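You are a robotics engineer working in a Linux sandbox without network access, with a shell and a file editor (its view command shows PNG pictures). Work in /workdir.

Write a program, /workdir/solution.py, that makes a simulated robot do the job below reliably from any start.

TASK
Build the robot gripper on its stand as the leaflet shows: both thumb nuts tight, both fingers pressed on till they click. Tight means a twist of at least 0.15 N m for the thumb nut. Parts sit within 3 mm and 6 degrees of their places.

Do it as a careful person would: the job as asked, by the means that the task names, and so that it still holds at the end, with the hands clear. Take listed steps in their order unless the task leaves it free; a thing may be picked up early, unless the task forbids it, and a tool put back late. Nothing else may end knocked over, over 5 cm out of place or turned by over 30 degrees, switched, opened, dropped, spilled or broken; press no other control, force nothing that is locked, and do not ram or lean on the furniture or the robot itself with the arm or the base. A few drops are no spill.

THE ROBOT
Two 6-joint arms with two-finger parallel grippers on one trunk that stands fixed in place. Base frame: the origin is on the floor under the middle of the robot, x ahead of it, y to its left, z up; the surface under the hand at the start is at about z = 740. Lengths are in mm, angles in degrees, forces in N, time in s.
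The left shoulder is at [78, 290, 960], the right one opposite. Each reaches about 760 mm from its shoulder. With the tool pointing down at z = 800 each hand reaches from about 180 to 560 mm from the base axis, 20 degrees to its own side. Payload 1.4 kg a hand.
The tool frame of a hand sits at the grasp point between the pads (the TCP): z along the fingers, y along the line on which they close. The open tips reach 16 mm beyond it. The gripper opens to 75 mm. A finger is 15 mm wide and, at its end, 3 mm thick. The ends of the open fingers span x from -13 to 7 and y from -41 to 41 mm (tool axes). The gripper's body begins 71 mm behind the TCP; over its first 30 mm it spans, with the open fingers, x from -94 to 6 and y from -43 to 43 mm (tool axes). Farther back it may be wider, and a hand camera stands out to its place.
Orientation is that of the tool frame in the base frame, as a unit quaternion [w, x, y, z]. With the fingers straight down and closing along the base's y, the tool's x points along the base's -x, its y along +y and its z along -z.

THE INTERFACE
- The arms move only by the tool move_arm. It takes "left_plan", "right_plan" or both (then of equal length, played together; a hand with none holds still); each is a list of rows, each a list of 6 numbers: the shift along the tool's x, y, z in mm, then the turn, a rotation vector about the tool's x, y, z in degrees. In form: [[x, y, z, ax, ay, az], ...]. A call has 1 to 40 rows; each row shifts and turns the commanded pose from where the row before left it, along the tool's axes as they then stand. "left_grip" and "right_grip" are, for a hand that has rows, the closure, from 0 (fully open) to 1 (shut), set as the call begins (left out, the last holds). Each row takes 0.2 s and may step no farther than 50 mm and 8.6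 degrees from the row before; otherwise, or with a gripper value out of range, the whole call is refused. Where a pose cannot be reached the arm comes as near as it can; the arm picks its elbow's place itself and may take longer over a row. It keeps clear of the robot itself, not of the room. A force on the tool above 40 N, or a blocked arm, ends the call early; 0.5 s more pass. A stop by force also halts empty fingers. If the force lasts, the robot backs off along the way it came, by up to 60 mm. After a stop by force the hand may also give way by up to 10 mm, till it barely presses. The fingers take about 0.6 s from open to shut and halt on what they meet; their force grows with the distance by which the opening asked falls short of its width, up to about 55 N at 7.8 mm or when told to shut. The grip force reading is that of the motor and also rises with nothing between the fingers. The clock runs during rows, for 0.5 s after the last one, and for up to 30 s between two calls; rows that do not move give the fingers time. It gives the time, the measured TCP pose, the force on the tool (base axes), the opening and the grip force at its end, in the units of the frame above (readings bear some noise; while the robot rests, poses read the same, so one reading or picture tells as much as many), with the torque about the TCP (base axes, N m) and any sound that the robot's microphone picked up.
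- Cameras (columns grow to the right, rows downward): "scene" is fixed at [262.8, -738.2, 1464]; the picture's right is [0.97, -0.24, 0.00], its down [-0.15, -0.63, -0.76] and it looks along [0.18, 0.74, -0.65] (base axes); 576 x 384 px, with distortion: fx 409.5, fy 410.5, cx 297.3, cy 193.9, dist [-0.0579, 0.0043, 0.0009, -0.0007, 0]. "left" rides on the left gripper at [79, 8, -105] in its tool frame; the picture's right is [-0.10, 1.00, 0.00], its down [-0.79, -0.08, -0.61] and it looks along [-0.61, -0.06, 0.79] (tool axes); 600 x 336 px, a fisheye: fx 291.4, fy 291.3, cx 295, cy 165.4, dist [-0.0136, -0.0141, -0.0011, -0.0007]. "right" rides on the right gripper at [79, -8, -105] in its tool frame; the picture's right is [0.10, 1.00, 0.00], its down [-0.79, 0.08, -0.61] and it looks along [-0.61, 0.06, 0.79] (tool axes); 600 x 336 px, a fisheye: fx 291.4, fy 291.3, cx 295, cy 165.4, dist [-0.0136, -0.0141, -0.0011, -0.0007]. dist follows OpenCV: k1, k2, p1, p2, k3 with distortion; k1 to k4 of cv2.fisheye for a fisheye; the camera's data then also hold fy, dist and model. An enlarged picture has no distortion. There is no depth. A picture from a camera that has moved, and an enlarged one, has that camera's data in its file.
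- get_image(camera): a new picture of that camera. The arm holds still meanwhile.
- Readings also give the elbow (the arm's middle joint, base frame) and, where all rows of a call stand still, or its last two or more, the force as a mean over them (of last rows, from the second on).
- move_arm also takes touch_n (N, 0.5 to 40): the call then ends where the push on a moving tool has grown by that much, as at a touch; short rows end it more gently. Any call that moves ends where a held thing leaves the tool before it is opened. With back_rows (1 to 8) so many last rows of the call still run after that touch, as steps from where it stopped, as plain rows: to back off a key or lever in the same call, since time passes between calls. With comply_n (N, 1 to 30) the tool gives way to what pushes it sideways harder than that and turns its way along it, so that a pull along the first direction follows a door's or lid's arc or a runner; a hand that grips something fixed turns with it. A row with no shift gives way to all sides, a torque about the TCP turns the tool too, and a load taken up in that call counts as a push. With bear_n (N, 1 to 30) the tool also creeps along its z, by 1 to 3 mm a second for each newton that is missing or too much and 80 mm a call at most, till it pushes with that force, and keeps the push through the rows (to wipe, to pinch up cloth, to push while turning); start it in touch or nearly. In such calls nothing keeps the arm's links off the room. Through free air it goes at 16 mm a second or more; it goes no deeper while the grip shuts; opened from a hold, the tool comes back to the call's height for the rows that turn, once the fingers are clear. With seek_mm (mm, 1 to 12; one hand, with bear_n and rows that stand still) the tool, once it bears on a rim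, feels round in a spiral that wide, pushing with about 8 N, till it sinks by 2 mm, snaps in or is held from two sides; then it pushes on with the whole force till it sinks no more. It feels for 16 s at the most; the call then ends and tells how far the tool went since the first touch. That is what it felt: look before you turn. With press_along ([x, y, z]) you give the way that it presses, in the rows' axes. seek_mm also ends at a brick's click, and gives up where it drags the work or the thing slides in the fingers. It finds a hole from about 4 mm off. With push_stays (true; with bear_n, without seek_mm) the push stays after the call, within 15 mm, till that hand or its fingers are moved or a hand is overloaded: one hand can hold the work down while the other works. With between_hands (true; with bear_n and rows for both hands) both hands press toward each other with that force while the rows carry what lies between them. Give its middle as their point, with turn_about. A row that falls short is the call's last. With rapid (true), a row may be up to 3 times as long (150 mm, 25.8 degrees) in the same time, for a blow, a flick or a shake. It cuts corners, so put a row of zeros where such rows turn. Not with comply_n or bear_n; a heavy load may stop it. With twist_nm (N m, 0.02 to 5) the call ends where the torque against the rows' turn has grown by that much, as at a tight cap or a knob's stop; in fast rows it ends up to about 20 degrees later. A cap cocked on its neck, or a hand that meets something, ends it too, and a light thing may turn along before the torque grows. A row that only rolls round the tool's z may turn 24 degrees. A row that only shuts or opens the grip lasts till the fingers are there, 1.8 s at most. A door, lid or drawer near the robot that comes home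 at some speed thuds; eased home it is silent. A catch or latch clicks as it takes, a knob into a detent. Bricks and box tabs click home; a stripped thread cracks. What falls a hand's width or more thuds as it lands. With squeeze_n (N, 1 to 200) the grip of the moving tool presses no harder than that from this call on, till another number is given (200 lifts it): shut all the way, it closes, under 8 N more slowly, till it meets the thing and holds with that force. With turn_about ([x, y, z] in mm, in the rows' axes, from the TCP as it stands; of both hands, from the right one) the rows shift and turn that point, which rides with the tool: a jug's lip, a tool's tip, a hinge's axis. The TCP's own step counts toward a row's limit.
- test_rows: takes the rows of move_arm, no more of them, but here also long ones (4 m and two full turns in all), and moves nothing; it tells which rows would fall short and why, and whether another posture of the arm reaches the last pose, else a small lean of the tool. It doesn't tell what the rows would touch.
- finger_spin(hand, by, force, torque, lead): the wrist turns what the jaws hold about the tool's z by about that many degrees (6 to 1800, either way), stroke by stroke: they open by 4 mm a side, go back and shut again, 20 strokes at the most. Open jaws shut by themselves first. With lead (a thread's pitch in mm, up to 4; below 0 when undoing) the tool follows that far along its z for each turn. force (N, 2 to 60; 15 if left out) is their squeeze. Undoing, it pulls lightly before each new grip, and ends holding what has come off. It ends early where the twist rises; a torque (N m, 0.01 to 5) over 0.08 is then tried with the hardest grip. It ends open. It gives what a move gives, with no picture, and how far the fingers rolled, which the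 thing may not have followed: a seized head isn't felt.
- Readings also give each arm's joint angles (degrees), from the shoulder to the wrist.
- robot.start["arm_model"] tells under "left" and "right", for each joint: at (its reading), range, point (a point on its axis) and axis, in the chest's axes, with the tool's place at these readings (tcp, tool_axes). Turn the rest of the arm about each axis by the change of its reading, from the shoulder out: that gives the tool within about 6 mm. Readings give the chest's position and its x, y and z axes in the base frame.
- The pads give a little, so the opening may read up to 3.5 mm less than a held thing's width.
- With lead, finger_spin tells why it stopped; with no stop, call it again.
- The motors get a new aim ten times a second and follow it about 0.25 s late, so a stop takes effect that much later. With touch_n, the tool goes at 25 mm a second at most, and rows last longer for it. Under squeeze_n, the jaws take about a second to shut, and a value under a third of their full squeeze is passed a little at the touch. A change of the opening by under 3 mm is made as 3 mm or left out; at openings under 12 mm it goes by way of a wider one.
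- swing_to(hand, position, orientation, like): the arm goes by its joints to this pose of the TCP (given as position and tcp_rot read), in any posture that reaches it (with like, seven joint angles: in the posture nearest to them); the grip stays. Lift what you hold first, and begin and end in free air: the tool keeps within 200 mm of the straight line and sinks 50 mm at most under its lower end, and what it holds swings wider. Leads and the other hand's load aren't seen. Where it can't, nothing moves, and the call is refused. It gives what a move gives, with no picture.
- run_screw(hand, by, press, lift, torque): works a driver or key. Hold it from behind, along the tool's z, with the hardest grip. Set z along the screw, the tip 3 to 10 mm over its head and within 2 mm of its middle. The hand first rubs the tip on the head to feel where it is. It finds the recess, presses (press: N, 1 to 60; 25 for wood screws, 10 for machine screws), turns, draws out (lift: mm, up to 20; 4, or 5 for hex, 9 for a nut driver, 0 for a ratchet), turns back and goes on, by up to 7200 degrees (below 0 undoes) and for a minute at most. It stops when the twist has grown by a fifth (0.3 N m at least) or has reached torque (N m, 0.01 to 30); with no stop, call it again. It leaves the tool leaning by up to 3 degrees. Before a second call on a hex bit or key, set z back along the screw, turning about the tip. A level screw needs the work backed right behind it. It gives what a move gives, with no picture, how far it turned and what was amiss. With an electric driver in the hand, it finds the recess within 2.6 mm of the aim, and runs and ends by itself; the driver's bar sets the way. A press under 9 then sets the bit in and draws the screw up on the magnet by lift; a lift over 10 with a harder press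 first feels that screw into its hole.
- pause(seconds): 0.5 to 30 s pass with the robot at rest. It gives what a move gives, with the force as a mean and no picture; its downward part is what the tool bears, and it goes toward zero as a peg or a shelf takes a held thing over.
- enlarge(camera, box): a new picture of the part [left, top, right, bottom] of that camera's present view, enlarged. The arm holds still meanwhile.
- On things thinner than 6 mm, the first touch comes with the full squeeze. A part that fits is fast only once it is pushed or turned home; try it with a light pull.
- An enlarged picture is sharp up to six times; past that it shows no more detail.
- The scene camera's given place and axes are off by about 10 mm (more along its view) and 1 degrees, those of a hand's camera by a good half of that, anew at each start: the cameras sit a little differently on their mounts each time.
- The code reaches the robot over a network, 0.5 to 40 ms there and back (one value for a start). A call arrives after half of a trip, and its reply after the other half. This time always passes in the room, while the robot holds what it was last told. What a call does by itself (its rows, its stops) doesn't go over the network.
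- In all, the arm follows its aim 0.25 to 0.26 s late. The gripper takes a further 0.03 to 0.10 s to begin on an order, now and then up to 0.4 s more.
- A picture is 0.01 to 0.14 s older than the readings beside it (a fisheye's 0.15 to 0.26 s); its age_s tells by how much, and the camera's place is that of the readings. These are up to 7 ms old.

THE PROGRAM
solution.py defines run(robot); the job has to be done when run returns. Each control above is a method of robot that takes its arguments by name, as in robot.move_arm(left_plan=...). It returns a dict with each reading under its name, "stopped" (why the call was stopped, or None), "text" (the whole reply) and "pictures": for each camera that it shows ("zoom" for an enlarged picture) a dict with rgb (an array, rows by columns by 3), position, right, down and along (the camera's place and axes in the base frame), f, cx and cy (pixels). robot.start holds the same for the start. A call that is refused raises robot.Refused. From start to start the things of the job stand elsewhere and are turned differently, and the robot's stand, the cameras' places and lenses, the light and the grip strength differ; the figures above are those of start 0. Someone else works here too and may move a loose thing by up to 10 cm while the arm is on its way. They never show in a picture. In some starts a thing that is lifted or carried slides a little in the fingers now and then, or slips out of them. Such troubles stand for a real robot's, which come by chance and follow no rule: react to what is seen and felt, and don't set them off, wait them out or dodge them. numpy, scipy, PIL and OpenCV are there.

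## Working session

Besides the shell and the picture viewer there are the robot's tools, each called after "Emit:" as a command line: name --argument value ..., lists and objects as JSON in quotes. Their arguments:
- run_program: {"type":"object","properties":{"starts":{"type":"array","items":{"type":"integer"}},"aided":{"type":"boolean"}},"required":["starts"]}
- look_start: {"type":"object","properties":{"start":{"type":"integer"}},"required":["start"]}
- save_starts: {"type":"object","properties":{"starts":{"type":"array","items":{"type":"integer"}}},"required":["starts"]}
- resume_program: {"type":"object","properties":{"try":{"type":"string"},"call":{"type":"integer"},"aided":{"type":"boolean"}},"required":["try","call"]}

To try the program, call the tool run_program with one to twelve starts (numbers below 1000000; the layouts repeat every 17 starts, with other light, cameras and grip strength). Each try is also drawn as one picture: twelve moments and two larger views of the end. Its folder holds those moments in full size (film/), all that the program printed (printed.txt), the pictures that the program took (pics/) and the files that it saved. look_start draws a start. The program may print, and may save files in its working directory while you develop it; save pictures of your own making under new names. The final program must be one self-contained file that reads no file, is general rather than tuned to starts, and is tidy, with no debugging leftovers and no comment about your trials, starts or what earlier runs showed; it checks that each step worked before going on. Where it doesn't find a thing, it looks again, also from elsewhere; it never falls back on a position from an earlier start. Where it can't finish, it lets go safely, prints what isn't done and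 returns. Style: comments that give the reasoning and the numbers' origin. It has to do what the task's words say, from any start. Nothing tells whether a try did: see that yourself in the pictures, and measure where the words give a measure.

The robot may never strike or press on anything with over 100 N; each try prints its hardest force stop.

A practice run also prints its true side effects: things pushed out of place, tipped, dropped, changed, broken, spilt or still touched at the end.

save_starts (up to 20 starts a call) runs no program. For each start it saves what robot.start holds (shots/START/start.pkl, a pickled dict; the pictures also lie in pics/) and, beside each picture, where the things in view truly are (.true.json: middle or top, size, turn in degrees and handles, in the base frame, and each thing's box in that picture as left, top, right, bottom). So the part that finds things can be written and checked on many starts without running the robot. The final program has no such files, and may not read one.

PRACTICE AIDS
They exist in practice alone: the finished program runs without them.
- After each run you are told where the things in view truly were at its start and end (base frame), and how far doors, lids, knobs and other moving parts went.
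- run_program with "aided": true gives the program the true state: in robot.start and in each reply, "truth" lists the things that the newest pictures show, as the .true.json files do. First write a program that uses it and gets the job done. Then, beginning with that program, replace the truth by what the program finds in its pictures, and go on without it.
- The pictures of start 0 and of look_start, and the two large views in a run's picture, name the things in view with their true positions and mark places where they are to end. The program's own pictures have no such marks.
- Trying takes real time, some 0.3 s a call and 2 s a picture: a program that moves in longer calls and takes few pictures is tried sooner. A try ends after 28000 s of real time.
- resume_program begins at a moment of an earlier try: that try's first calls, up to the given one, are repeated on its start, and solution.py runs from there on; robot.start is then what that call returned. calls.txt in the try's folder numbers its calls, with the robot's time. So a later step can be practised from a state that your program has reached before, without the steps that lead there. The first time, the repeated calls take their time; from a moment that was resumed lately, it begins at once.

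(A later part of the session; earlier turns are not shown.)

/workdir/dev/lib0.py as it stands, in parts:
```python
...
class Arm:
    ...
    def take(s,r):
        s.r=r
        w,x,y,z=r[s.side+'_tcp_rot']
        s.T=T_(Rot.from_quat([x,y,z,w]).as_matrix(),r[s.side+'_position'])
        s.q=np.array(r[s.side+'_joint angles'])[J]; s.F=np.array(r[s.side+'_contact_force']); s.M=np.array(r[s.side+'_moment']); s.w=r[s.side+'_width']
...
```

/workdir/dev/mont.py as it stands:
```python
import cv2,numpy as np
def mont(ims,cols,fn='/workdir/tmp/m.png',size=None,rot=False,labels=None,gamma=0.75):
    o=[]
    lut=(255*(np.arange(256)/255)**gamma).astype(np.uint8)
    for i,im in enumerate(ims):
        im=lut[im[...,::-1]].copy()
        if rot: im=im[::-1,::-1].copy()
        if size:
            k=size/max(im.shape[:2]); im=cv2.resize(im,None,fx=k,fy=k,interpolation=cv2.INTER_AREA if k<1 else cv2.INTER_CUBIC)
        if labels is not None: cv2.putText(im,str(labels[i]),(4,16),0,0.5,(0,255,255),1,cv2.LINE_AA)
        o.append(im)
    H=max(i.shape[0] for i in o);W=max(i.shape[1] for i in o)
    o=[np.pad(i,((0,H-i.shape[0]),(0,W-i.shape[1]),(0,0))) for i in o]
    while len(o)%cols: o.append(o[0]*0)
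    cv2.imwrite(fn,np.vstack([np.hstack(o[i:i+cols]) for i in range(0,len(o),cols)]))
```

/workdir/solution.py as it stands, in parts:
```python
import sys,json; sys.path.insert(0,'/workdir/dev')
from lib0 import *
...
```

View /workdir/tmp/m.png

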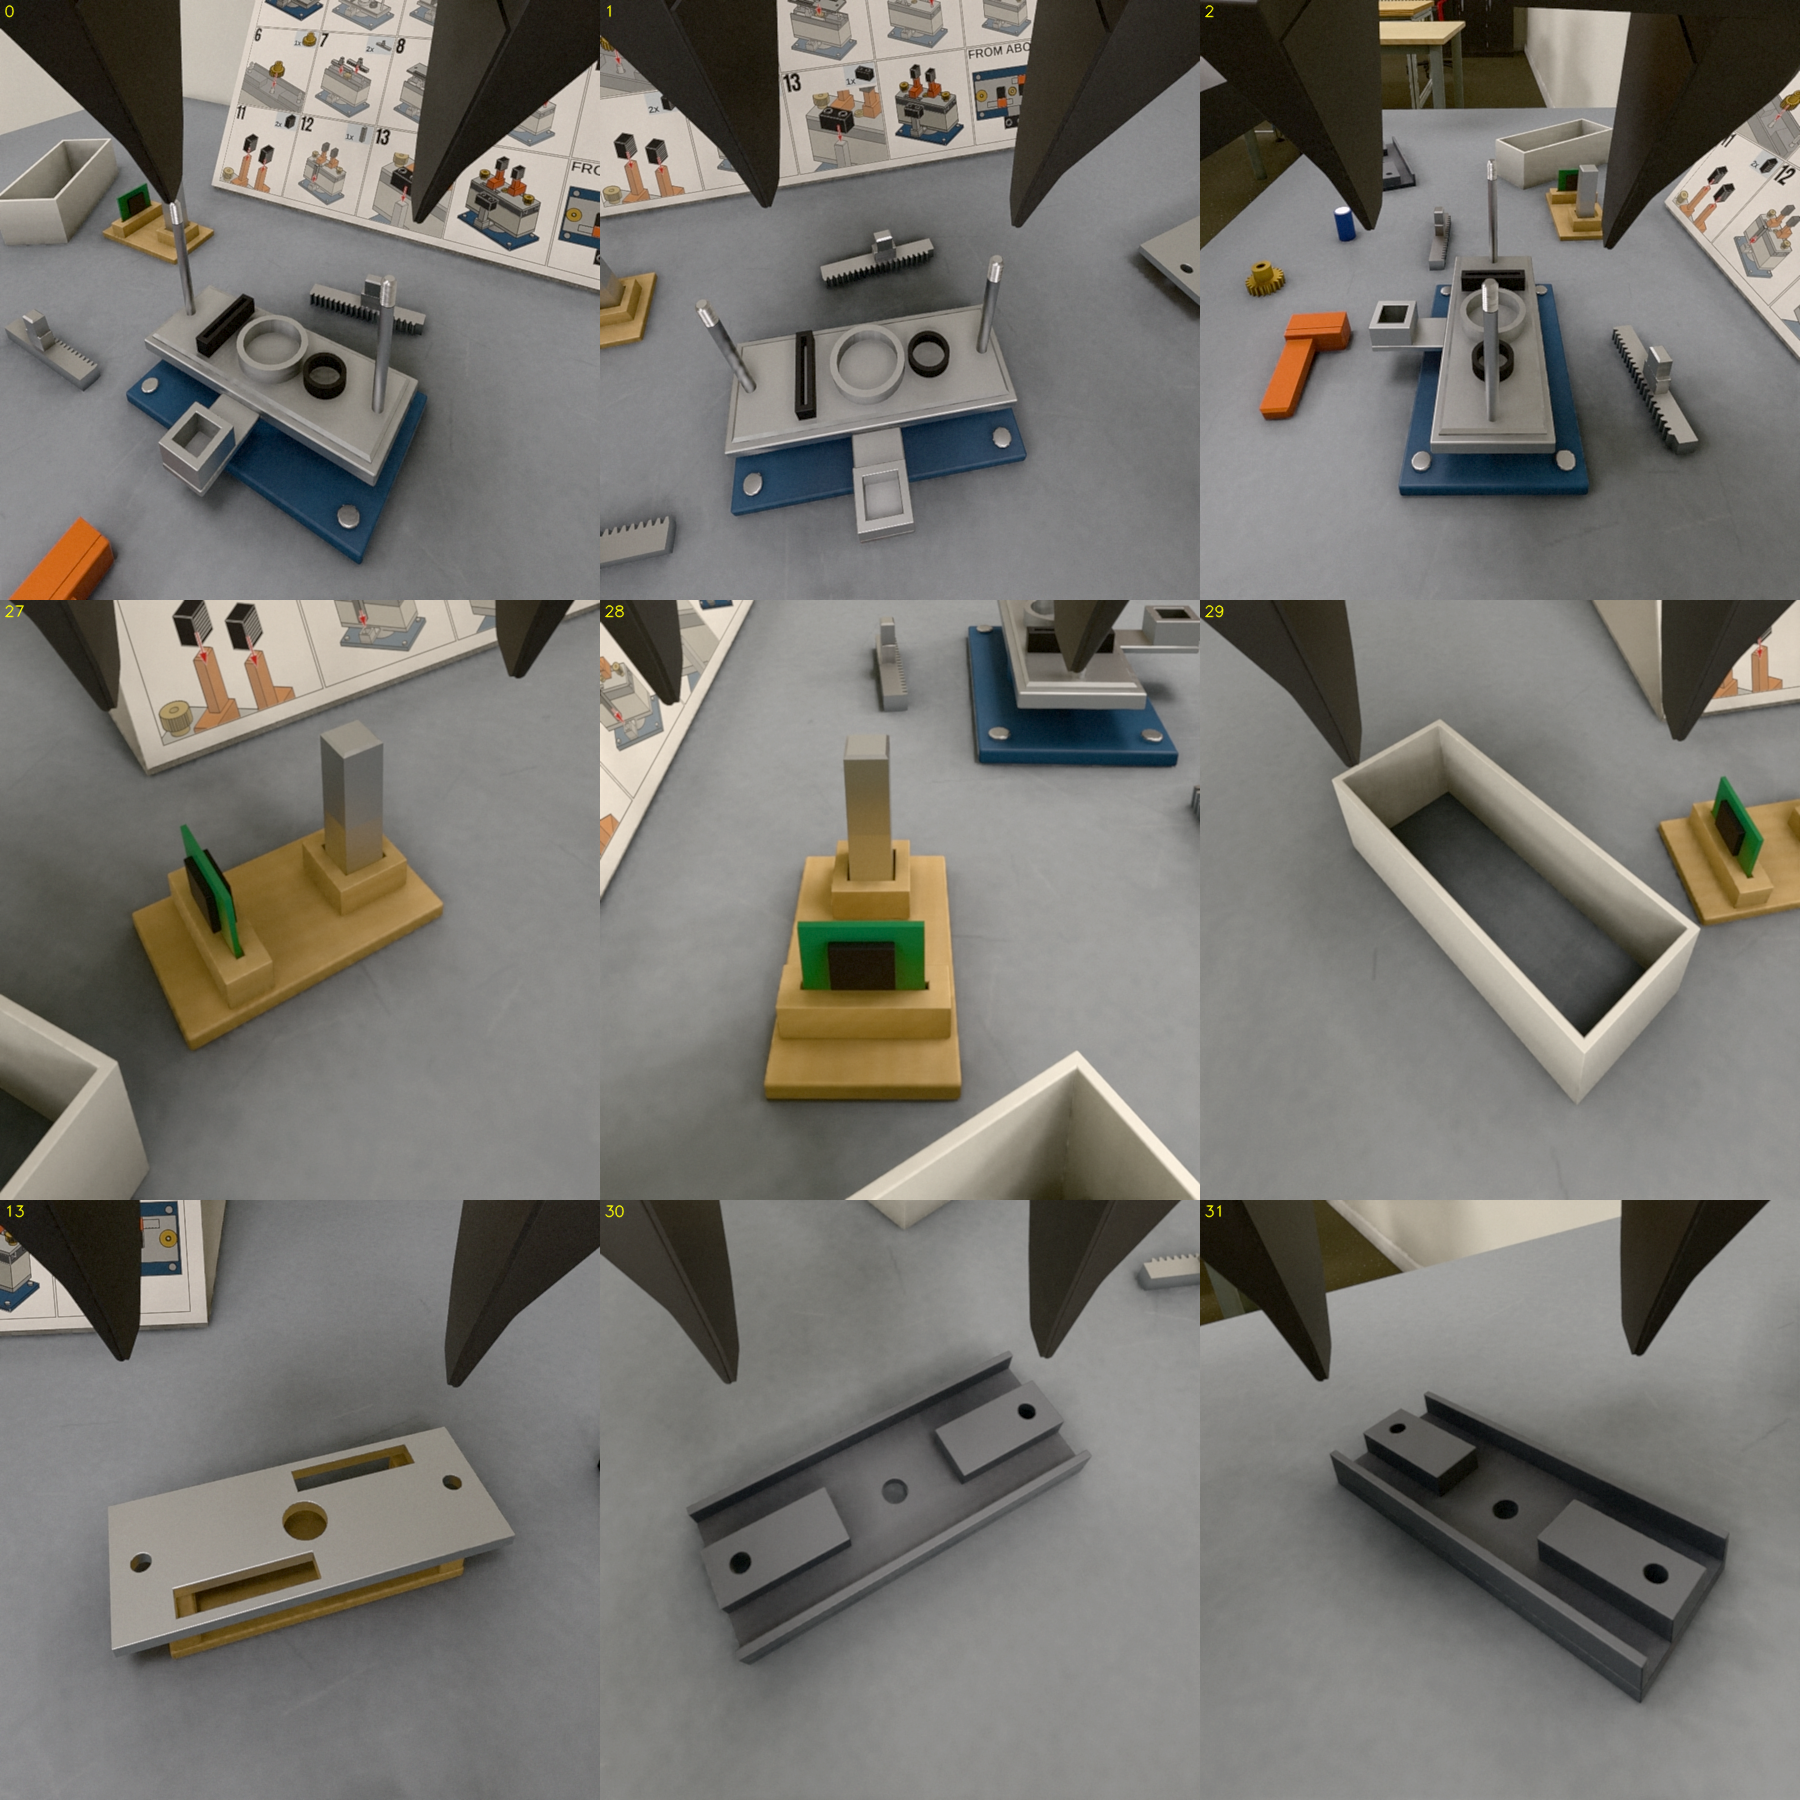

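View /workdir/tmp/m2.png

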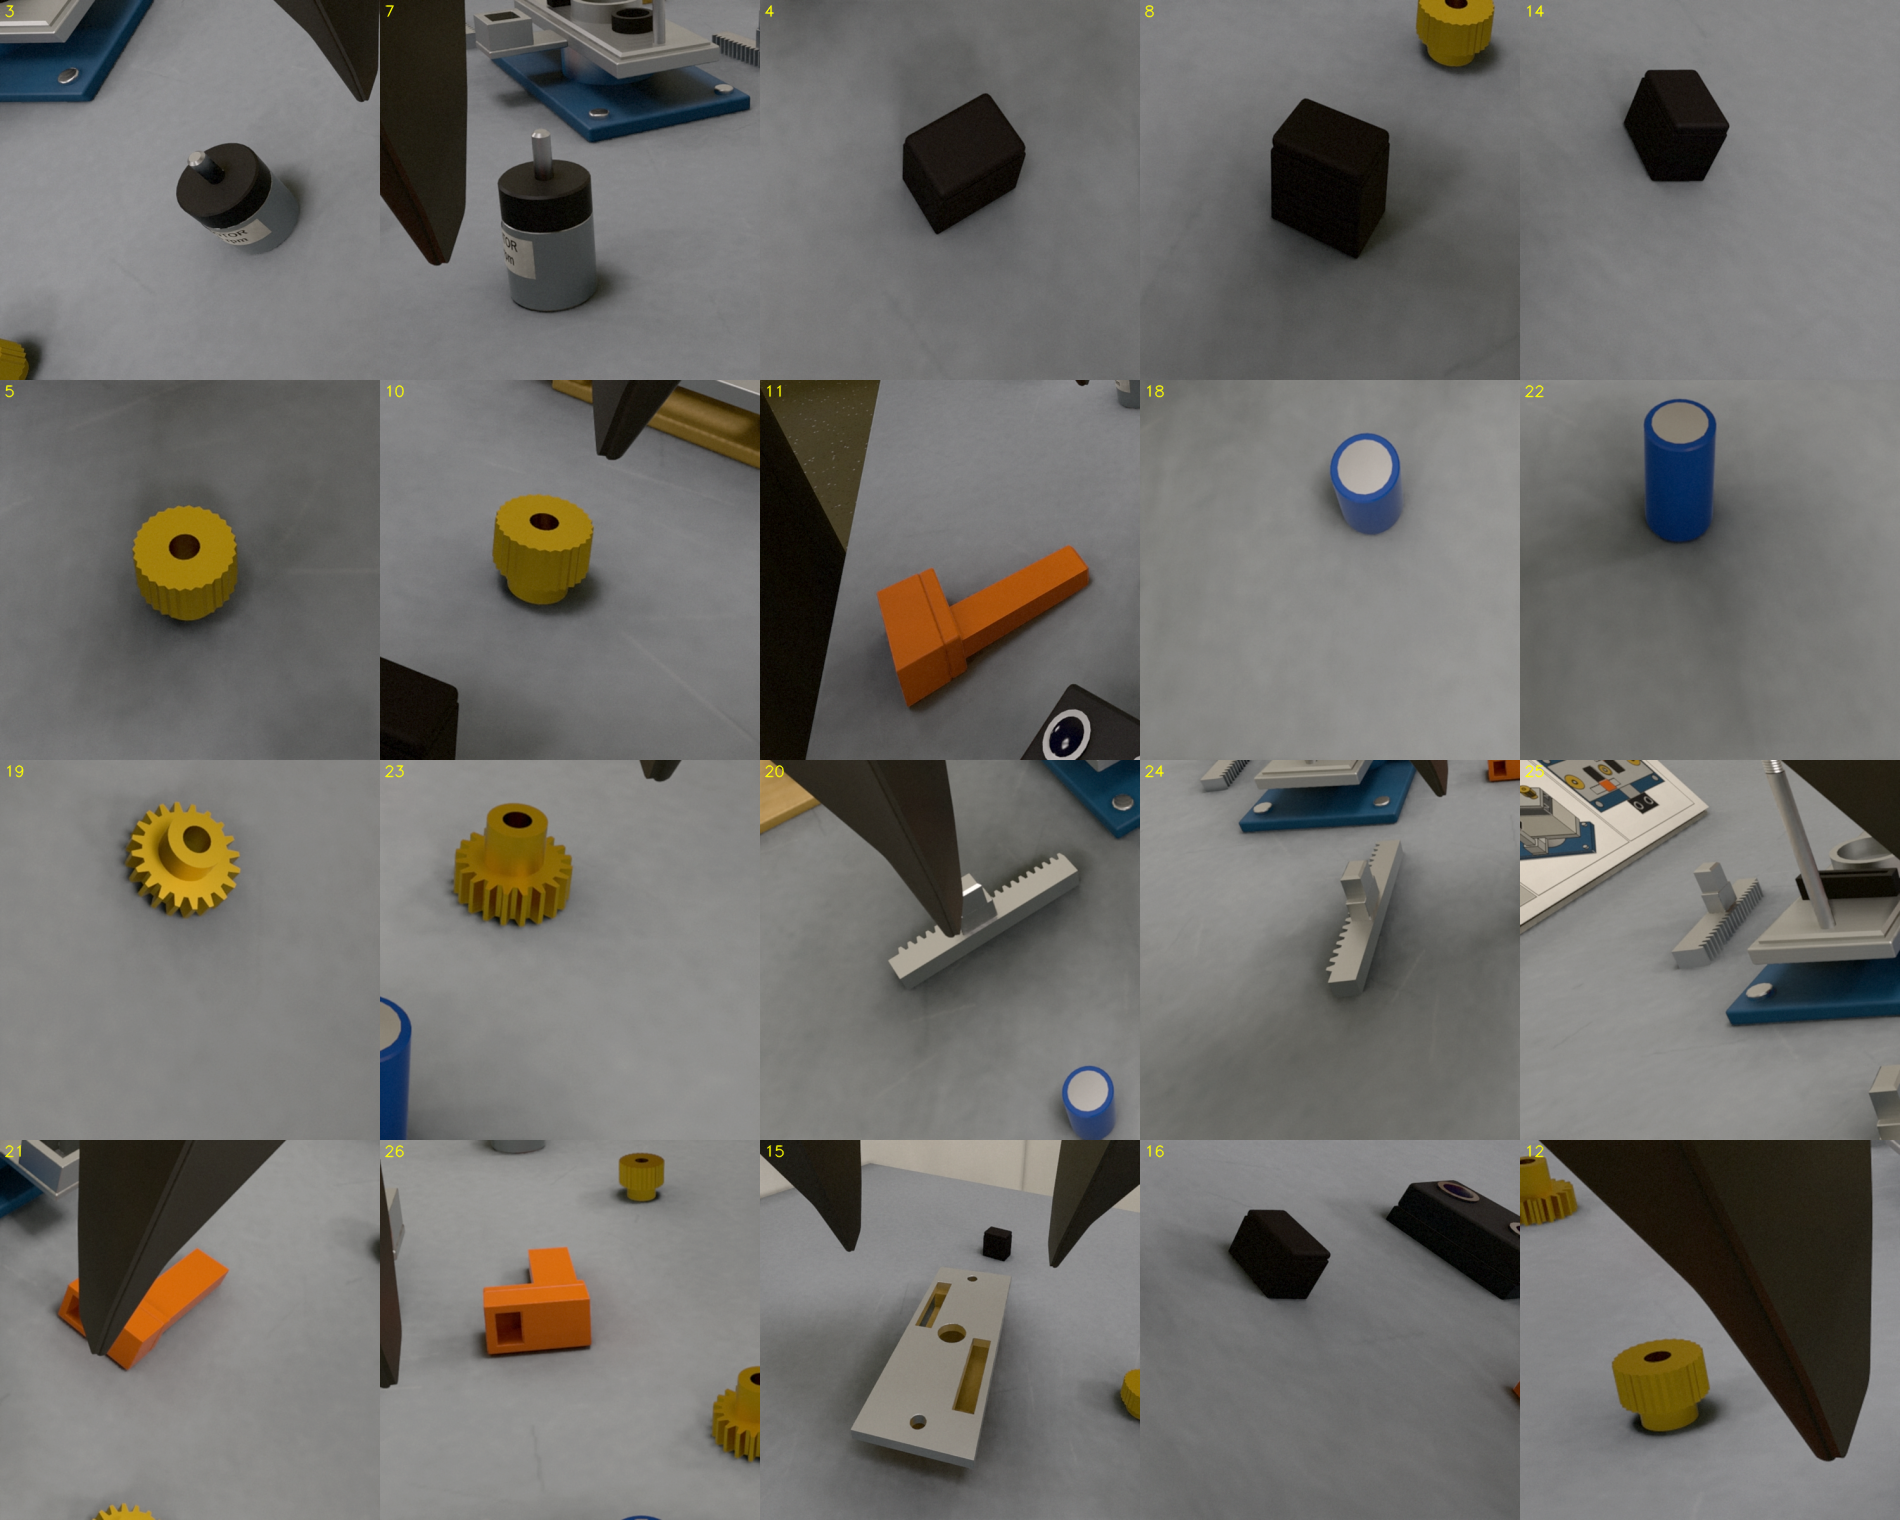

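```bash
mkdir -p /workdir/src; cd /workdir; cat > src/a_geom.py <<'EOF'
import cv2
import numpy as np
from scipy.spatial import ConvexHull
from scipy.spatial.transform import Rotation

cv2.setNumThreads(1)


# ----------------------------------------------------------------------------------------------
# Poses: 4 x 4 matrices, in mm. Small changes are six numbers: a shift (mm) and a turn (degrees).
# ----------------------------------------------------------------------------------------------

def turn(vector):
    """Rotation matrix of a rotation vector in degrees."""
    return cv2.Rodrigues(np.radians(np.asarray(vector, float)))[0]


def turn_of(matrix):
    """Rotation vector in degrees of a rotation matrix."""
    m = matrix
    v = np.array([m[2, 1] - m[1, 2], m[0, 2] - m[2, 0], m[1, 0] - m[0, 1]]) / 2
    sin, cos = np.sqrt(v @ v), (m[0, 0] + m[1, 1] + m[2, 2] - 1) / 2
    if cos < -0.9:
        return Rotation.from_matrix(m[:3, :3]).as_rotvec(degrees=True)
    return np.degrees(v * (np.arctan2(sin, cos) / sin if sin > 1e-9 else 1.0))


def rot_x(degrees):
    return turn([degrees, 0, 0])


def rot_y(degrees):
    return turn([0, degrees, 0])


def rot_z(degrees):
    return turn([0, 0, degrees])


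def pose(rotation=None, place=(0, 0, 0)):
    out = np.eye(4)
    if rotation is not None:
        out[:3, :3] = rotation
    out[:3, 3] = place
    return out


def shift(x=0.0, y=0.0, z=0.0):
    return pose(None, (x, y, z))


def inv(T):
    return pose(T[:3, :3].T, -T[:3, :3].T @ T[:3, 3])


def delta(six):
    return pose(turn(six[3:6]), six[:3])


def delta_of(T):
    return np.concatenate([T[:3, 3], turn_of(T)])


def apply(T, points):
    return np.asarray(points, float) @ T[:3, :3].T + T[:3, 3]


def norm(v):
    return np.sqrt(np.sum(np.square(v), axis=-1))


def unit(v):
    return v / np.maximum(norm(v), 1e-12)[..., None]


def wrap(degrees, period=360.0):
    return (degrees + period / 2) % period - period / 2


def heading(T):
    """Direction of a frame's x axis in the ground plane, in degrees."""
    return np.degrees(np.arctan2(T[1, 0], T[0, 0]))


def lean(T):
    """Angle of a frame's z axis from the upright, in degrees."""
    return np.degrees(np.arccos(np.clip(T[2, 2], -1, 1)))


# ----------------------------------------------------------------------------------------------
# Solid models: unions of convex pieces, less convex holes.
# ----------------------------------------------------------------------------------------------

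EDGE_STEP = 0.7  # mm between the points that stand for an edge


class Hull:
    """A convex piece given by its corners."""

    def __init__(self, corners, tint=None, drawn=True):
        self.corners, self.tint, self.drawn = np.array(corners, float), tint, drawn
        self.hull = ConvexHull(self.corners)
        planes = self.hull.equations
        self.planes = planes[np.unique(planes.round(5), axis=0, return_index=True)[1]]

    def depth(self, points):
        """How far points lie outside (below 0: inside)."""
        return (points @ self.planes[:, :3].T + self.planes[:, 3]).max(-1)

    def span(self, eye, rays):
        """Where the lines eye + t * ray enter and leave the piece."""
        slope = self.planes[:, :3] @ rays.T
        slope[np.abs(slope) < 1e-12] = 1e-12
        t = -(self.planes[:, :3] @ eye + self.planes[:, 3])[:, None] / slope
        return np.where(slope < 0, t, -1e9).max(0), np.where(slope > 0, t, 1e9).min(0)

    def edges(self):
        hull = self.hull
        for i, face in enumerate(hull.simplices):
            for k, j in enumerate(hull.neighbors[i]):
                if j > i and hull.equations[i, :3] @ hull.equations[j, :3] < 0.98:
                    a, b = self.corners[np.delete(face, k)]
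                    n = max(1, int(norm(b - a) / EDGE_STEP))
                    yield a + np.outer((np.arange(n) + 0.5) / n, b - a), np.tile(unit(b - a), (n, 1))

    def outline(self, eye):
        return []


class Rod:
    """An upright cylinder, or a cone's stump where a top radius is given."""

    def __init__(self, x, y, radius, z0, z1, tint=None, top=None, drawn=True):
        self.xy, self.z0, self.z1, self.tint, self.drawn = np.array([x, y], float), z0, z1, tint, drawn
        self.r0, self.r1 = radius, radius if top is None else top
        self.corners = np.vstack([self.ring(self.r0, z0, 12)[0], self.ring(self.r1, z1, 12)[0]])

    def ring(self, radius, z, n):
        a = np.arange(n) * 2 * np.pi / n
        return (np.c_[self.xy + radius * np.c_[np.cos(a), np.sin(a)], np.full(n, z)],
                np.c_[-np.sin(a), np.cos(a), np.zeros(n)])

    def radius(self, z):
        return self.r0 + (self.r1 - self.r0) * (z - self.z0) / (self.z1 - self.z0)

    def depth(self, points):
        z = points[..., 2]
        return np.maximum(norm(points[..., :2] - self.xy) - self.radius(z), np.maximum(self.z0 - z, z - self.z1))

    def span(self, eye, rays):
        e, flat = eye[:2] - self.xy, rays[:, :2]
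        a = np.maximum((flat * flat).sum(1), 1e-12)
        mid = -(flat @ e) / a
        square = mid * mid - (e @ e - min(self.r0, self.r1) ** 2) / a
        half = np.where(square > 0, np.sqrt(np.abs(square)), -1.0)
        dz = np.where(np.abs(rays[:, 2]) < 1e-12, 1e-12, rays[:, 2])
        ta, tb = (self.z0 - eye[2]) / dz, (self.z1 - eye[2]) / dz
        return np.maximum(mid - half, np.minimum(ta, tb)), np.minimum(mid + half, np.maximum(ta, tb))

    def edges(self):
        for radius, z in ((self.r0, self.z0), (self.r1, self.z1)):
            yield self.ring(radius, z, 4 * max(3, int(np.pi * radius / EDGE_STEP / 2)))

    def outline(self, eye):
        """The two lines along which the line of sight grazes the side."""
        e = eye[:2] - self.xy
        far = norm(e)
        if far <= self.r0 or self.r0 != self.r1:
            return []
        n = max(1, int((self.z1 - self.z0) / EDGE_STEP))
        z = self.z0 + (np.arange(n) + 0.5) * (self.z1 - self.z0) / n
        angles = np.arctan2(e[1], e[0]) + np.array([-1, 1]) * np.arccos(self.r0 / far)
        return [(np.c_[np.tile(self.xy + self.r0 * np.array([np.cos(a), np.sin(a)]), (n, 1)), z],
                 np.tile([0.0, 0.0, 1.0], (n, 1))) for a in angles]


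def block(x, y, z, tint=None, taper=0.0, drawn=True):
    """A box over the three ranges (one number: plus and minus that); taper draws its top face in."""
    (x0, x1), (y0, y1) = [(-r, r) if np.isscalar(r) else r for r in (x, y)]
    return Hull([(a, b, h) for h, d in ((z[0], 0.0), (z[1], taper))
                 for a in (x0 + d, x1 - d) for b in (y0 + d, y1 - d)], tint, drawn)


class Model:
    """The shape of a thing, with the creases and outlines that a picture would show."""

    def __init__(self, pieces, holes=()):
        self.pieces, self.holes = list(pieces), list(holes)
        self.corners = np.vstack([p.corners for p in self.pieces])
        self.low, self.high = self.corners.min(0), self.corners.max(0)
        self.middle = (self.low + self.high) / 2
        self.radius = norm(self.corners - self.middle).max()
        self.cuts = [[h for h in self.holes if (h.corners.min(0) < p.corners.max(0)).all()
                      and (h.corners.max(0) > p.corners.min(0)).all()] for p in self.pieces]
        self._creases = None

    def piece_at(self, points):
        """Index of the piece that holds each point, or -1."""
        index = np.full(points.shape[:-1], -1)
        for i, piece in enumerate(self.pieces):
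            index[piece.depth(points) < 0] = i
        for hole in self.holes:
            index[hole.depth(points) < 0] = -1
        return index

    def creases(self):
        """Points and directions of the pieces' edges, less those buried or lying in a plain face."""
        if self._creases is None:
            found = [e for p in self.pieces + self.holes if p.drawn for e in p.edges()]
            points, along = (np.vstack(v) for v in zip(*found))
            side = unit(np.cross(along, [0.31, 0.57, 0.76]))
            angle = np.arange(16)[:, None, None] * np.pi / 8 + 0.01
            ring = self.piece_at(points + 0.1 * (np.cos(angle) * side + np.sin(angle) * np.cross(along, side)))
            filled = (ring >= 0).sum(0)
            names = [p.tint for p in self.pieces]
            tint = np.array([names.index(n) for n in names])[ring]
            mixed = np.where(ring >= 0, tint, -1).max(0) != np.where(ring >= 0, tint, 999).min(0)
            keep = (filled > 0) & (filled < 16) & ((filled != 8) | mixed)
            self._creases = points[keep], along[keep]
        return self._creases

    def lines(self, eye):
        found = [self.creases()] + [o for p in self.pieces if p.drawn for o in p.outline(eye)]
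        return (np.vstack(v) for v in zip(*found))

    def hit(self, eye, rays):
        """For lines eye + t * ray: t at the first solid met (inf: none), and that piece's index."""
        first, which = np.full(len(rays), np.inf), np.full(len(rays), -1)
        to = self.middle - eye
        near = np.flatnonzero((rays @ to) ** 2 > (to @ to - self.radius ** 2) * (rays * rays).sum(1))
        if len(near):
            rays, best, index = rays[near], first[near], which[near]
            gaps = {id(h): h.span(eye, rays) for h in self.holes}
            for i, (piece, cuts) in enumerate(zip(self.pieces, self.cuts)):
                enter, leave = piece.span(eye, rays)
                for hole in cuts + cuts[:-1]:
                    a, b = gaps[id(hole)]
                    enter = np.where((a <= enter) & (b > enter), b, enter)
                met = (leave > enter + 1e-4) & (enter < best) & (leave > 0)
                best[met], index[met] = enter[met], i
            first[near], which[near] = best, index
        return first, which
EOF
cat > src/b_fit.py <<'EOF'
from a_geom import *


# ----------------------------------------------------------------------------------------------
# Pictures, and the fitting of models to their edges.
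# ----------------------------------------------------------------------------------------------

class Picture:
    """An enlarged picture, which is a plain pinhole view. Its frame: x right, y down, z along."""

    def __init__(self, data):
        self.rgb = np.asarray(data["rgb"])
        self.f, self.centre = float(data["f"]), np.array([data["cx"], data["cy"]], float)
        self.size = np.array(self.rgb.shape[1::-1])
        self.told = camera_pose(data)
        self._slopes = None

    def pixels(self, points):
        return self.f * points[..., :2] / np.maximum(points[..., 2:], 1.0) + self.centre

    def rays(self, pixels):
        flat = (np.asarray(pixels, float) - self.centre) / self.f
        return np.concatenate([flat, np.ones(flat.shape[:-1] + (1,))], -1)

    def holds(self, pixels, margin=3):
        return ((pixels >= margin) & (pixels < self.size - 1 - margin)).all(-1)

    def slopes(self):
        """Colour gradients, in units of the picture's grain. A logarithm evens out light and shade."""
        if self._slopes is None:
            image = self.rgb.astype(np.float32)
            image = cv2.GaussianBlur(np.log(image + 0.35 * image.mean() + 4), (0, 0), 0.9)
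            dx, dy = cv2.Scharr(image, -1, 1, 0) / 32, cv2.Scharr(image, -1, 0, 1) / 32
            grain = np.median(np.sqrt((dx * dx + dy * dy).sum(-1)))
            grain = max(float(grain), 0.004)
            self._slopes = dx / grain, dy / grain
        return self._slopes


def camera_pose(data):
    axes = np.array([data["right"], data["down"], data["along"]], float).T
    return pose(Rotation.from_matrix(axes).as_matrix(), data["position"])


def sample(image, pixels):
    pixels = pixels.astype(np.float32)
    return cv2.remap(image, pixels[..., 0], pixels[..., 1], cv2.INTER_LINEAR, borderMode=cv2.BORDER_CONSTANT)


def visible_edges(picture, model, T, others=(), spacing=5.0):
    """A model's edge points that the picture shows, about spacing pixels apart, with their normals
    in the picture. T is the model's pose in the camera; others are (model, pose) that may hide it."""
    eye = inv(T)[:3, 3]
    points, along = model.lines(eye)
    seen = apply(T, points)
    pixels = picture.pixels(seen)
    tangent = picture.pixels(seen + EDGE_STEP * along @ T[:3, :3].T) - pixels
    length = norm(tangent)
    marks = np.floor(np.cumsum(np.minimum(length, spacing)) / spacing + 1e-6)
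    keep = np.flatnonzero((np.diff(marks, prepend=0) > 0) & picture.holds(pixels) & (seen[:, 2] > 20))
    reach = 1 - 0.4 / norm(seen[keep])
    clear = model.hit(eye, points[keep] - eye)[0] > reach
    for other, where in others:
        back = inv(where)
        clear &= other.hit(back[:3, 3], seen[keep] @ back[:3, :3].T)[0] > reach
    keep = keep[clear]
    return points[keep], unit(tangent[keep])[:, ::-1] * [1, -1]


def edge_profiles(picture, pixels, normals, reach):
    """Edge strength across each model edge, from -reach to reach pixels."""
    steps = np.arange(-reach - 1, reach + 2)
    tangents = normals[:, ::-1] * [-1, 1]
    line = pixels[:, None] + steps[:, None] * normals[:, None]
    dx, dy = (sum(sample(g, line + s * tangents[:, None]) for s in (-1.7, 0, 1.7)) / 3 for g in picture.slopes())
    nx, ny = (normals[:, i, None, None].astype(np.float32) for i in (0, 1))
    across, slant = norm(dx * nx + dy * ny), norm(dx * ny - dy * nx)
    return across, slant


def edge_marks(picture, pixels, normals, reach):
    """Candidate edges across each model edge: offsets in pixels, and a belief from 0 to 1."""
    across, slant = edge_profiles(picture, pixels, normals, reach)
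    before, here, after = across[:, :-2], across[:, 1:-1], across[:, 2:]
    peak = (here > before) & (here >= after)
    offset = np.arange(-reach, reach + 1) + 0.5 * (after - before) / np.maximum(2 * here - before - after, 1e-6) * peak
    strength = np.maximum(here - 2.2 * slant[:, 1:-1] - 1.0, 0)
    belief = peak * strength / (strength + 3.0)
    best = np.argsort(-belief, 1)[:, :6]
    return np.take_along_axis(offset, best, 1), np.take_along_axis(belief, best, 1)


class Fit:
    """What fit() found: parameters, their covariance, and per term the count of visible edge points
    and the share of them that lie on an edge of the picture."""

    def __init__(self, values, covariance, counts, shares):
        self.values, self.covariance, self.counts, self.shares = values, covariance, counts, shares
        self.spread = np.sqrt(np.diag(covariance))
        self.share = float(np.dot(counts, shares) / max(1, sum(counts)))


def fit(terms, poses, spread, start=None, reaches=(14, 7, 3), spacing=5.0):
    """Fit parameters so that model edges fall on picture edges.

    terms: (picture, model, hiders) each, where hiders(T) lists what may hide the model when it
    stands at T in the camera. poses(values) gives each term's T. spread: how far each parameter is
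    expected to lie from zero. Each edge point is drawn to all picture edges within its reach by a
    weight that narrows step by step, so a wrong neighbour does not hold it."""
    spread = np.asarray(spread, float)
    values = np.zeros(len(spread)) if start is None else np.array(start, float)
    prior = np.diag(spread ** -2.0)
    for reach in reaches:
        now = poses(values)
        nudged = [poses(values + 1e-3 * e) for e in np.eye(len(values))]
        rows, offsets, beliefs, counts = [], [], [], []
        for k, ((picture, model, hiders), T) in enumerate(zip(terms, now)):
            points, normals = visible_edges(picture, model, T, hiders(T) if hiders else (), spacing)
            counts.append(len(points))
            if len(points):
                pixels = picture.pixels(apply(T, points))
                rows.append(np.stack([((picture.pixels(apply(n[k], points)) - pixels) * normals).sum(1)
                                      for n in nudged], 1) / 1e-3)
                offset, belief = edge_marks(picture, pixels, normals, reach)
                offsets.append(offset)
                beliefs.append(belief)
        if not rows:
            return Fit(values, np.diag(spread ** 2), counts, [0.0] * len(terms))
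        rows, offsets, beliefs = np.vstack(rows), np.vstack(offsets), np.vstack(beliefs)
        step = np.zeros(len(values))
        for width in np.repeat(np.geomspace(reach / 2, max(0.7, reach / 6), 4), 3):
            weight = beliefs * np.exp(-0.5 * ((offsets - (rows @ step)[:, None]) / width) ** 2)
            total = weight.sum(1)
            aim = (weight * offsets).sum(1) / np.maximum(total, 1e-9)
            # Neighbouring points err alike, so each counts as a tenth of a measurement.
            trust = 0.1 * total / (total + 0.15) / width ** 2
            information = rows.T @ (rows * trust[:, None]) + prior
            step = np.linalg.solve(information, rows.T @ (trust * aim) - prior @ values)
        values = values + step
    on_edge = np.minimum(1.5 * (beliefs * np.exp(-0.5 * ((offsets - (rows @ step)[:, None]) / 1.2) ** 2)).max(1), 1)
    shares = [float(s.mean()) if len(s) else 0.0 for s in np.split(on_edge, np.cumsum(counts)[:-1])]
    return Fit(values, np.linalg.inv(information), counts, shares)


def best_shift(picture, model, T, reach, others=(), coarse=3):
    """Slide a model's edges over the picture by up to reach pixels; gives its pose at the best
    match and the match from 0 to 1."""
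    points, normals = visible_edges(picture, model, T, others, 7.0)
    if len(points) < 8:
        return T, 0.0
    maps = direction_maps(picture, coarse)
    r = int(reach / coarse) + 1
    padded = np.pad(maps, ((0, 0), (r, r), (r, r)))
    cells = np.minimum((picture.pixels(apply(T, points)) / coarse).astype(int), np.array(maps.shape[:0:-1]) - 1)
    bins = np.round(np.arctan2(normals[:, 1], normals[:, 0]) / np.pi * len(maps)).astype(int) % len(maps)
    total = np.zeros((2 * r + 1, 2 * r + 1), np.float32)
    for (u, v), b in zip(cells, bins):
        total += padded[b, v:v + 2 * r + 1, u:u + 2 * r + 1]
    v, u = np.unravel_index(total.argmax(), total.shape)
    middle = apply(T, model.middle)
    a, b = unit(middle), unit(picture.rays(picture.pixels(middle) + coarse * np.array([u - r, v - r])))
    return pose(turn(np.degrees(np.cross(a, b)))) @ T, float(total.max() / len(points))


def direction_maps(picture, coarse, count=12):
    """For each of count directions, a shrunk map of where the picture has edges that face that way."""
    cache = picture.__dict__.setdefault("_maps", {})
    if coarse not in cache:
        dx, dy = picture.slopes()
        xx, yy, xy = (cv2.blur((a * b).sum(-1), (3, 3)) for a, b in ((dx, dx), (dy, dy), (dx, dy)))
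        strength = np.maximum(np.sqrt(np.hypot(xx - yy, 2 * xy)) - 2.0, 0)
        strength /= strength + 3.0
        angle = np.arctan2(2 * xy, xx - yy) / 2
        maps = []
        for k in range(count):
            one = strength * np.maximum(np.cos(2 * (angle - k * np.pi / count)), 0) ** 6
            one = cv2.dilate(one, np.ones((coarse, coarse), np.uint8))[coarse // 2::coarse, coarse // 2::coarse]
            maps.append(cv2.GaussianBlur(one, (0, 0), 0.6))
        cache[coarse] = np.array(maps)
    return cache[coarse]
EOF
cat > dev/viz.py <<'EOF'
import sys; sys.path[:0]=['/workdir/src','/workdir/dev']
from b_fit import *
from mont import mont
import pickle
np.set_printoptions(precision=2,suppress=True,linewidth=170)
def overlay(pic,items,k=1,crop=False,gamma=0.75,others=()):
    lut=(255*(np.arange(256)/255)**gamma).astype(np.uint8)
    im=lut[pic.rgb]; off=np.zeros(2)
    if crop:
        px=np.vstack([pic.pixels(apply(T,m.corners)) for m,T in items[:1]]); c=(px.min(0)+px.max(0))/2; h=(px.max(0)-px.min(0)).max()/2*1.1+8
        k=crop/(2*h); off=c-h
    size=(crop,crop) if crop else tuple(int(v*k) for v in pic.size)
    im=cv2.warpAffine(im,np.array([[k,0,-off[0]*k],[0,k,-off[1]*k]]),size,flags=cv2.INTER_CUBIC)
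    for j,(m,T) in enumerate(items):
        P,N=visible_edges(pic,m,T,[it for i,it in enumerate(items) if i!=j]+list(others),spacing=7/k)
        for p in (pic.pixels(apply(T,P))-off)*k:
            cv2.circle(im,(int(p[0]*16),int(p[1]*16)),12,[(255,0,0),(0,255,0),(0,255,255),(255,0,255)][j%4],-1,cv2.LINE_AA,4)
    return im
def dimfit(build,dims,free,pics,Ts,iters=4,reach=(6,4,3,3),sig=1.0):
    """joint fit of model dimensions and one pose per picture"""
    dims=dict(dims); Ts=list(Ts)
    for it in range(iters):
        m=build(dims); rch=reach[min(it,len(reach)-1)]
        ms=[build({**dims,f:dims[f]+0.03}) for f in free]
        A=[];O=[];B=[]
        for i,(p,T) in enumerate(zip(pics,Ts)):
            P,N=visible_edges(p,m,T,(),3.0); px=p.pixels(apply(T,P)); eye=inv(T)[:3,3]
            J=np.zeros((len(P),len(free)+6*len(pics)))
            for k in range(6):
                J[:,len(free)+6*i+k]=((p.pixels(apply(T@delta(1e-3*np.eye(6)[k]),P))-px)*N).sum(1)/1e-3
            from scipy.spatial import cKDTree
            for k,m2 in enumerate(ms):
                P2,A2=m2.lines(eye); d,j=cKDTree(P2).query(P); dv=P2[j]-P; dv-=A2[j]*(dv*A2[j]).sum(1)[:,None]
                dv[norm(dv)>0.08]=0
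                J[:,k]=((p.pixels(apply(T,P+dv))-px)*N).sum(1)/0.03
            o,b=edge_marks(p,px,N,rch); A.append(J);O.append(o);B.append(b)
        A=np.vstack(A);O=np.vstack(O);B=np.vstack(B); x=np.zeros(A.shape[1])
        pr=np.diag(np.r_[np.full(len(free),sig**-2),np.tile([.01]*3+[.1]*3,len(pics))])
        for w in np.repeat(np.geomspace(rch/2,0.8,4),3):
            W=B*np.exp(-.5*((O-(A@x)[:,None])/w)**2); t=W.sum(1); aim=(W*O).sum(1)/np.maximum(t,1e-9); tr=.1*t/(t+.15)/w**2
            H=A.T@(A*tr[:,None])+pr; x=np.linalg.solve(H,A.T@(tr*aim))
        for k,f in enumerate(free): dims[f]+=x[k]
        Ts=[T@delta(x[len(free)+6*i:][:6]) for i,T in enumerate(Ts)]
    sd=np.sqrt(np.diag(np.linalg.inv(H)))
    print(' '.join(f'{f}={dims[f]:.2f}({sd[k]:.2f})' for k,f in enumerate(free)))
    return dims,Ts
EOF
python3 -c "
import sys; sys.path.insert(0,'dev')
from viz import *
sh=pickle.load(open('runs/006_start10/shots.pkl','rb'))
mont([sh[i][1]['rgb'][::-1,::-1][150:580,80:510] for i in (0,1,2)]+[sh[7][1]['rgb'][::-1,::-1][:300,130:600]],2,size=860)
"
```

```text
(no output)
```

View /workdir/tmp/m.png

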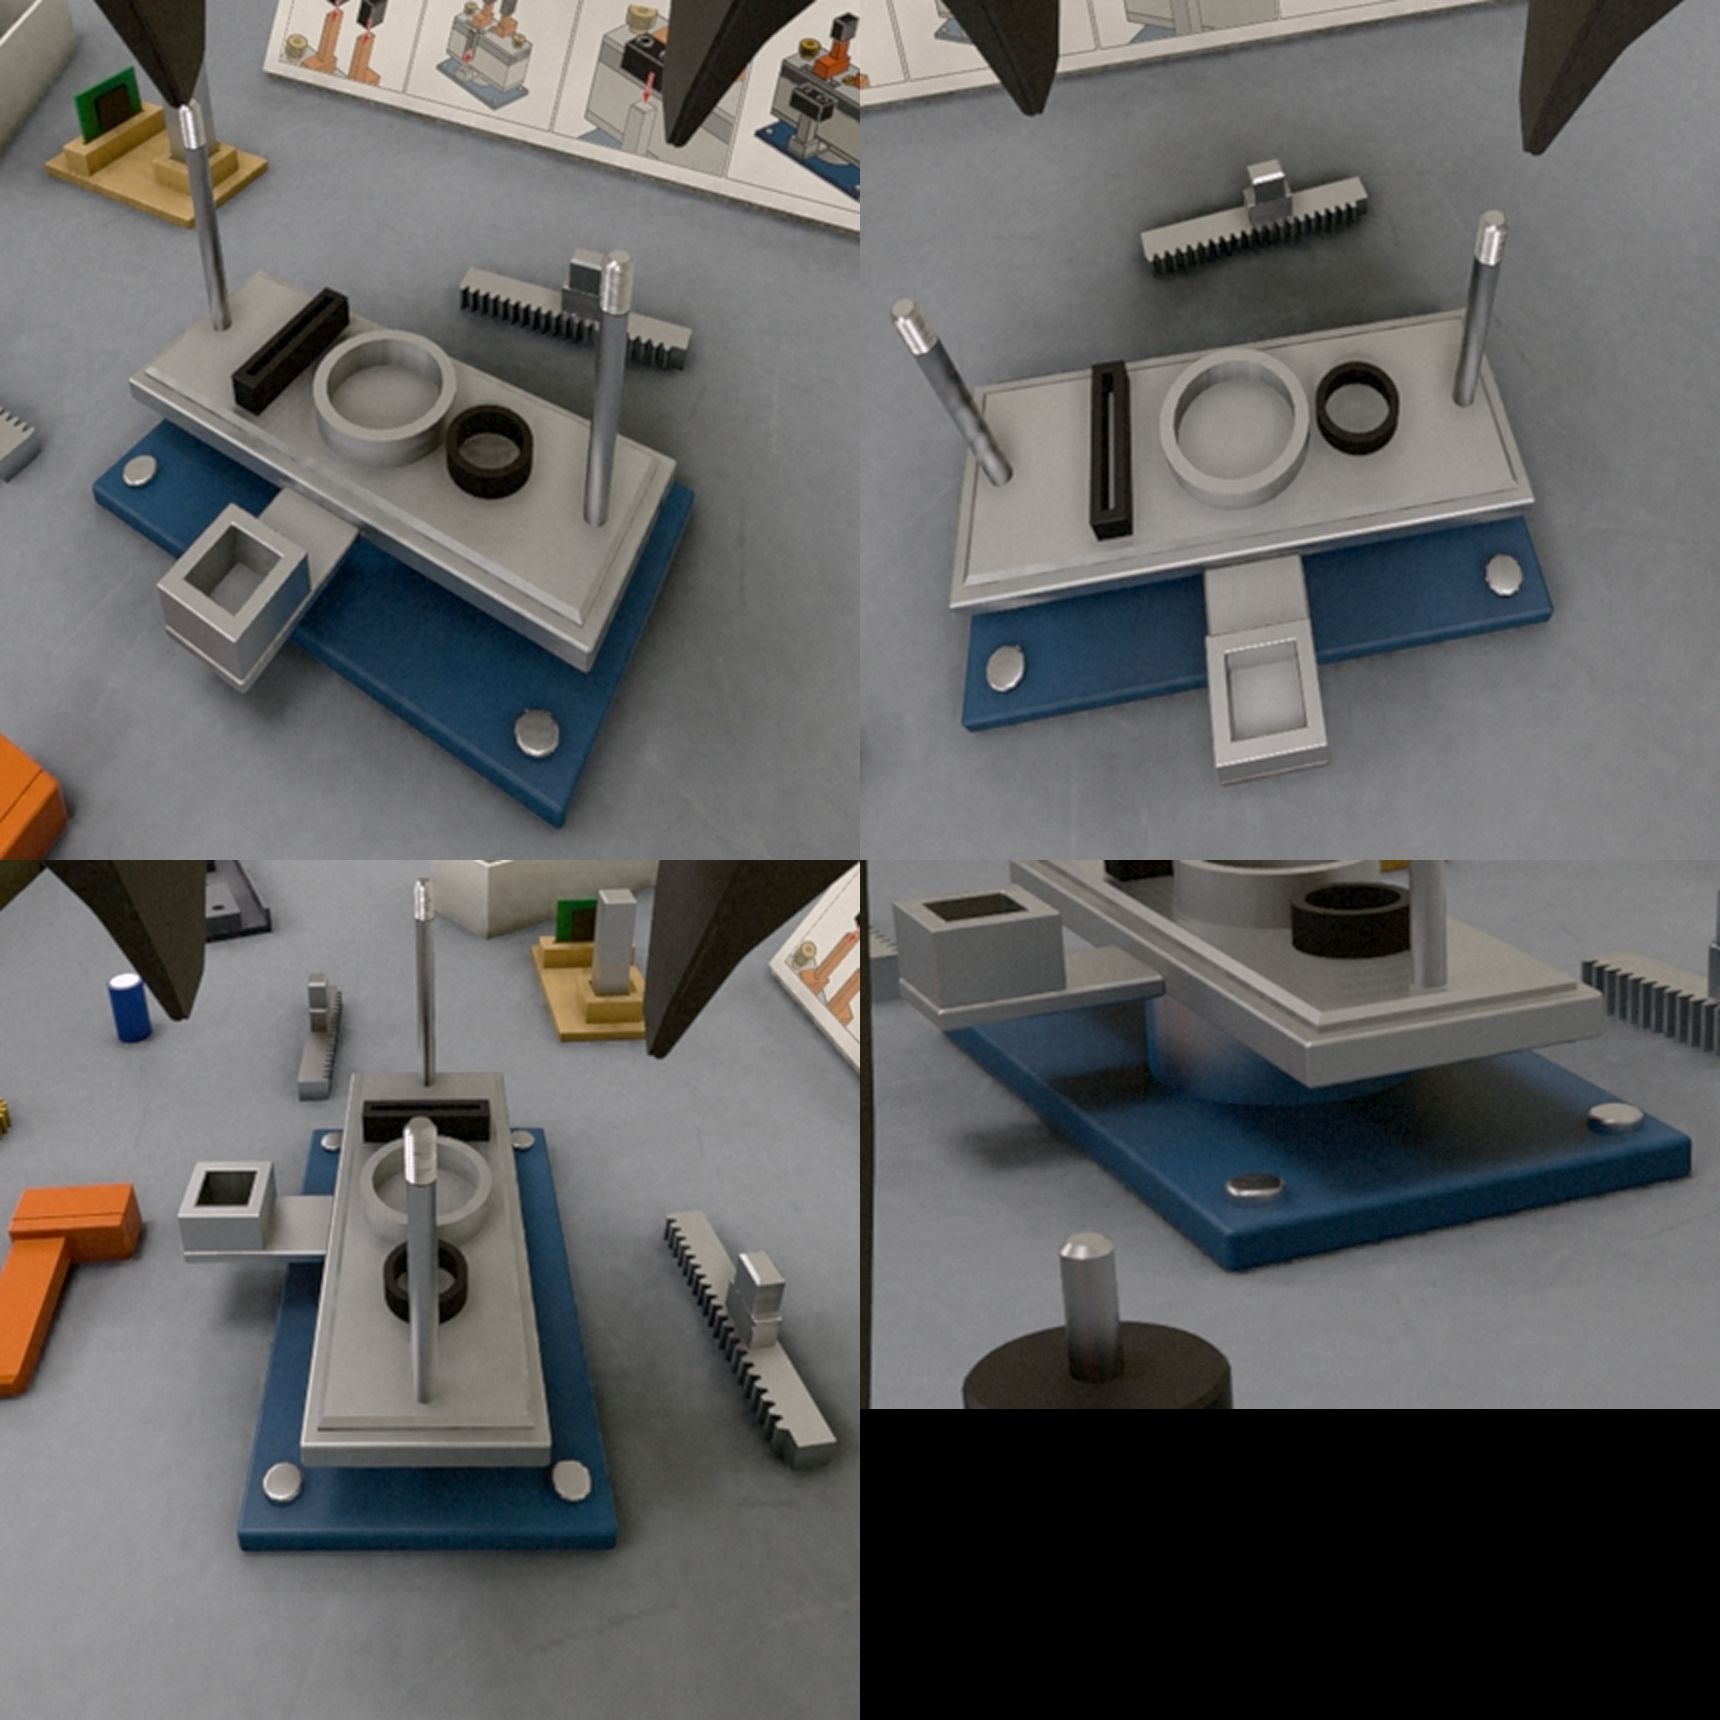

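```bash
cd /workdir; cat > tmp/ba.py <<'EOF'
import sys; sys.path.insert(0,'dev')
from viz import *
from scipy.optimize import least_squares
sh=pickle.load(open('runs/006_start10/shots.pkl','rb'))
pics=[Picture(sh[i][1]) for i in (0,1,2)]
D=dict(zb=32,su=60,zs=35,zt=115,zr=45,cu=30,zc=43,bu=-32,bw=4,bl=20,zsl=43,mv=-56,mw=11,zm=45,ou=66,ov=36,zo=8,pu=75,pv=45)
def pts(d):
    g=type('o',(),d)
    return dict(FL=(-72,-28,g.zb),FR=(72,-28,g.zb),BR=(72,28,g.zb),BL=(-72,28,g.zb),sLb=(-g.su,0,g.zs),sLt=(-g.su,0,g.zt),sRb=(g.su,0,g.zs),sRt=(g.su,0,g.zt),ring=(0,0,g.zr),cap=(g.cu,0,g.zc),
     bFL=(g.bu-g.bw,-g.bl,g.zsl),bFR=(g.bu+g.bw,-g.bl,g.zsl),bBR=(g.bu+g.bw,g.bl,g.zsl),bBL=(g.bu-g.bw,g.bl,g.zsl),
     mBL=(-g.mw,g.mv+g.mw,g.zm),mBR=(g.mw,g.mv+g.mw,g.zm),mFR=(g.mw,g.mv-g.mw,g.zm),mFL=(-g.mw,g.mv-g.mw,g.zm),
     oFL=(-g.ou,-g.ov,g.zo),oFR=(g.ou,-g.ov,g.zo),oBR=(g.ou,g.ov,g.zo),oBL=(-g.ou,g.ov,g.zo),pFL=(-g.pu,-g.pv,6),pFR=(g.pu,-g.pv,6),pBR=(g.pu,g.pv,6),pBL=(-g.pu,g.pv,6))
obs=[dict(FL=(131,381),FR=(587,651),BR=(676,463),sLb=(221,325),sLt=(189,101),sRb=(596,519),sRt=(618,258),ring=(384,380),cap=(490,441),bFL=(233,377),bFR=(253,390),bBR=(349,298),bBL=(329,288),mBL=(233,504),mBR=(308,551),mFR=(236,643),mFL=(158,590),oFL=(140,469),oFR=(537,732),pFL=(93,487),pFR=(562,812),pBR=(695,489)),
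dict(FL=(950,604),FR=(1534,498),BR=(1470,309),sLb=(1001,476),sLt=(904,308),sRb=(1466,397),sRt=(1494,219),ring=(1234,419),cap=(1358,402),bFL=(1090,527),bFR=(1131,521),bBR=(1128,361),bBL=(1091,366),mBL=(1206,636),mBR=(1310,621),mFR=(1326,748),mFL=(1215,764),oFL=(1005,666),oFR=(1503,574),pFL=(962,719),pFR=(1553,607)),
dict(FR=(301,1443),BR=(551,1446),BL=(502,1073),FL=(352,1072),sRb=(422,1398),sRt=(420,1126),sLb=(427,1082),sLt=(422,881),cap=(425,1272),mFL=(195,1162),mBL=(275,1162),mBR=(264,1217),mFR=(178,1216),oFR=(283,1481),oBR=(572,1479),oBL=(523,1139),pFR=(238,1532),pBR=(618,1533),pBL=(545,1129),pFL=(311,1130))]
S=pose(rot_z(-90),(470,-65,740)); K=list(D)
def Ts(x): return [inv(p.told)@S@delta(x[len(K)+6*i:][:6]) for i,p in enumerate(pics)]
def res(x):
    P=pts(dict(zip(K,x))); r=[]
    for p,T,o,off in zip(pics,Ts(x),obs,[(0,0),(860,0),(0,860)]):
        for k,v in o.items(): r+=list(p.pixels(apply(T,P[k]))-(599-((np.array(v)-off)/2+[80,150])))
    return r
r=least_squares(res,np.r_[list(D.values()),np.zeros(18)],loss='soft_l1')
print(dict(zip(K,r.x.round(1).tolist())),np.std(r.fun)); print(r.x[len(K):].reshape(3,6))
pickle.dump(Ts(r.x),open('tmp/standT.pkl','wb'))
EOF
python3 tmp/ba.py
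```

```text
{'zb': 34.2, 'su': 61.9, 'zs': 36.9, 'zt': 115.7, 'zr': 47.7, 'cu': 32.4, 'zc': 44.9, 'bu': -32.1, 'bw': 4.6, 'bl': 20.9, 'zsl': 47.6, 'mv': -58.5, 'mw': 11.6, 'zm': 43.9, 'ou': 64.6, 'ov': 35.5, 'zo': 9.2, 'pu': 75.0, 'pv': 44.8} 0.776586378422419
[[-14.27   0.62  -1.04   1.02  -3.27   3.58]
 [-14.26  -4.22  -0.86  -0.27  -2.27   4.65]
 [-20.08  -1.94  -0.98   1.94  -1.46   4.24]]
```

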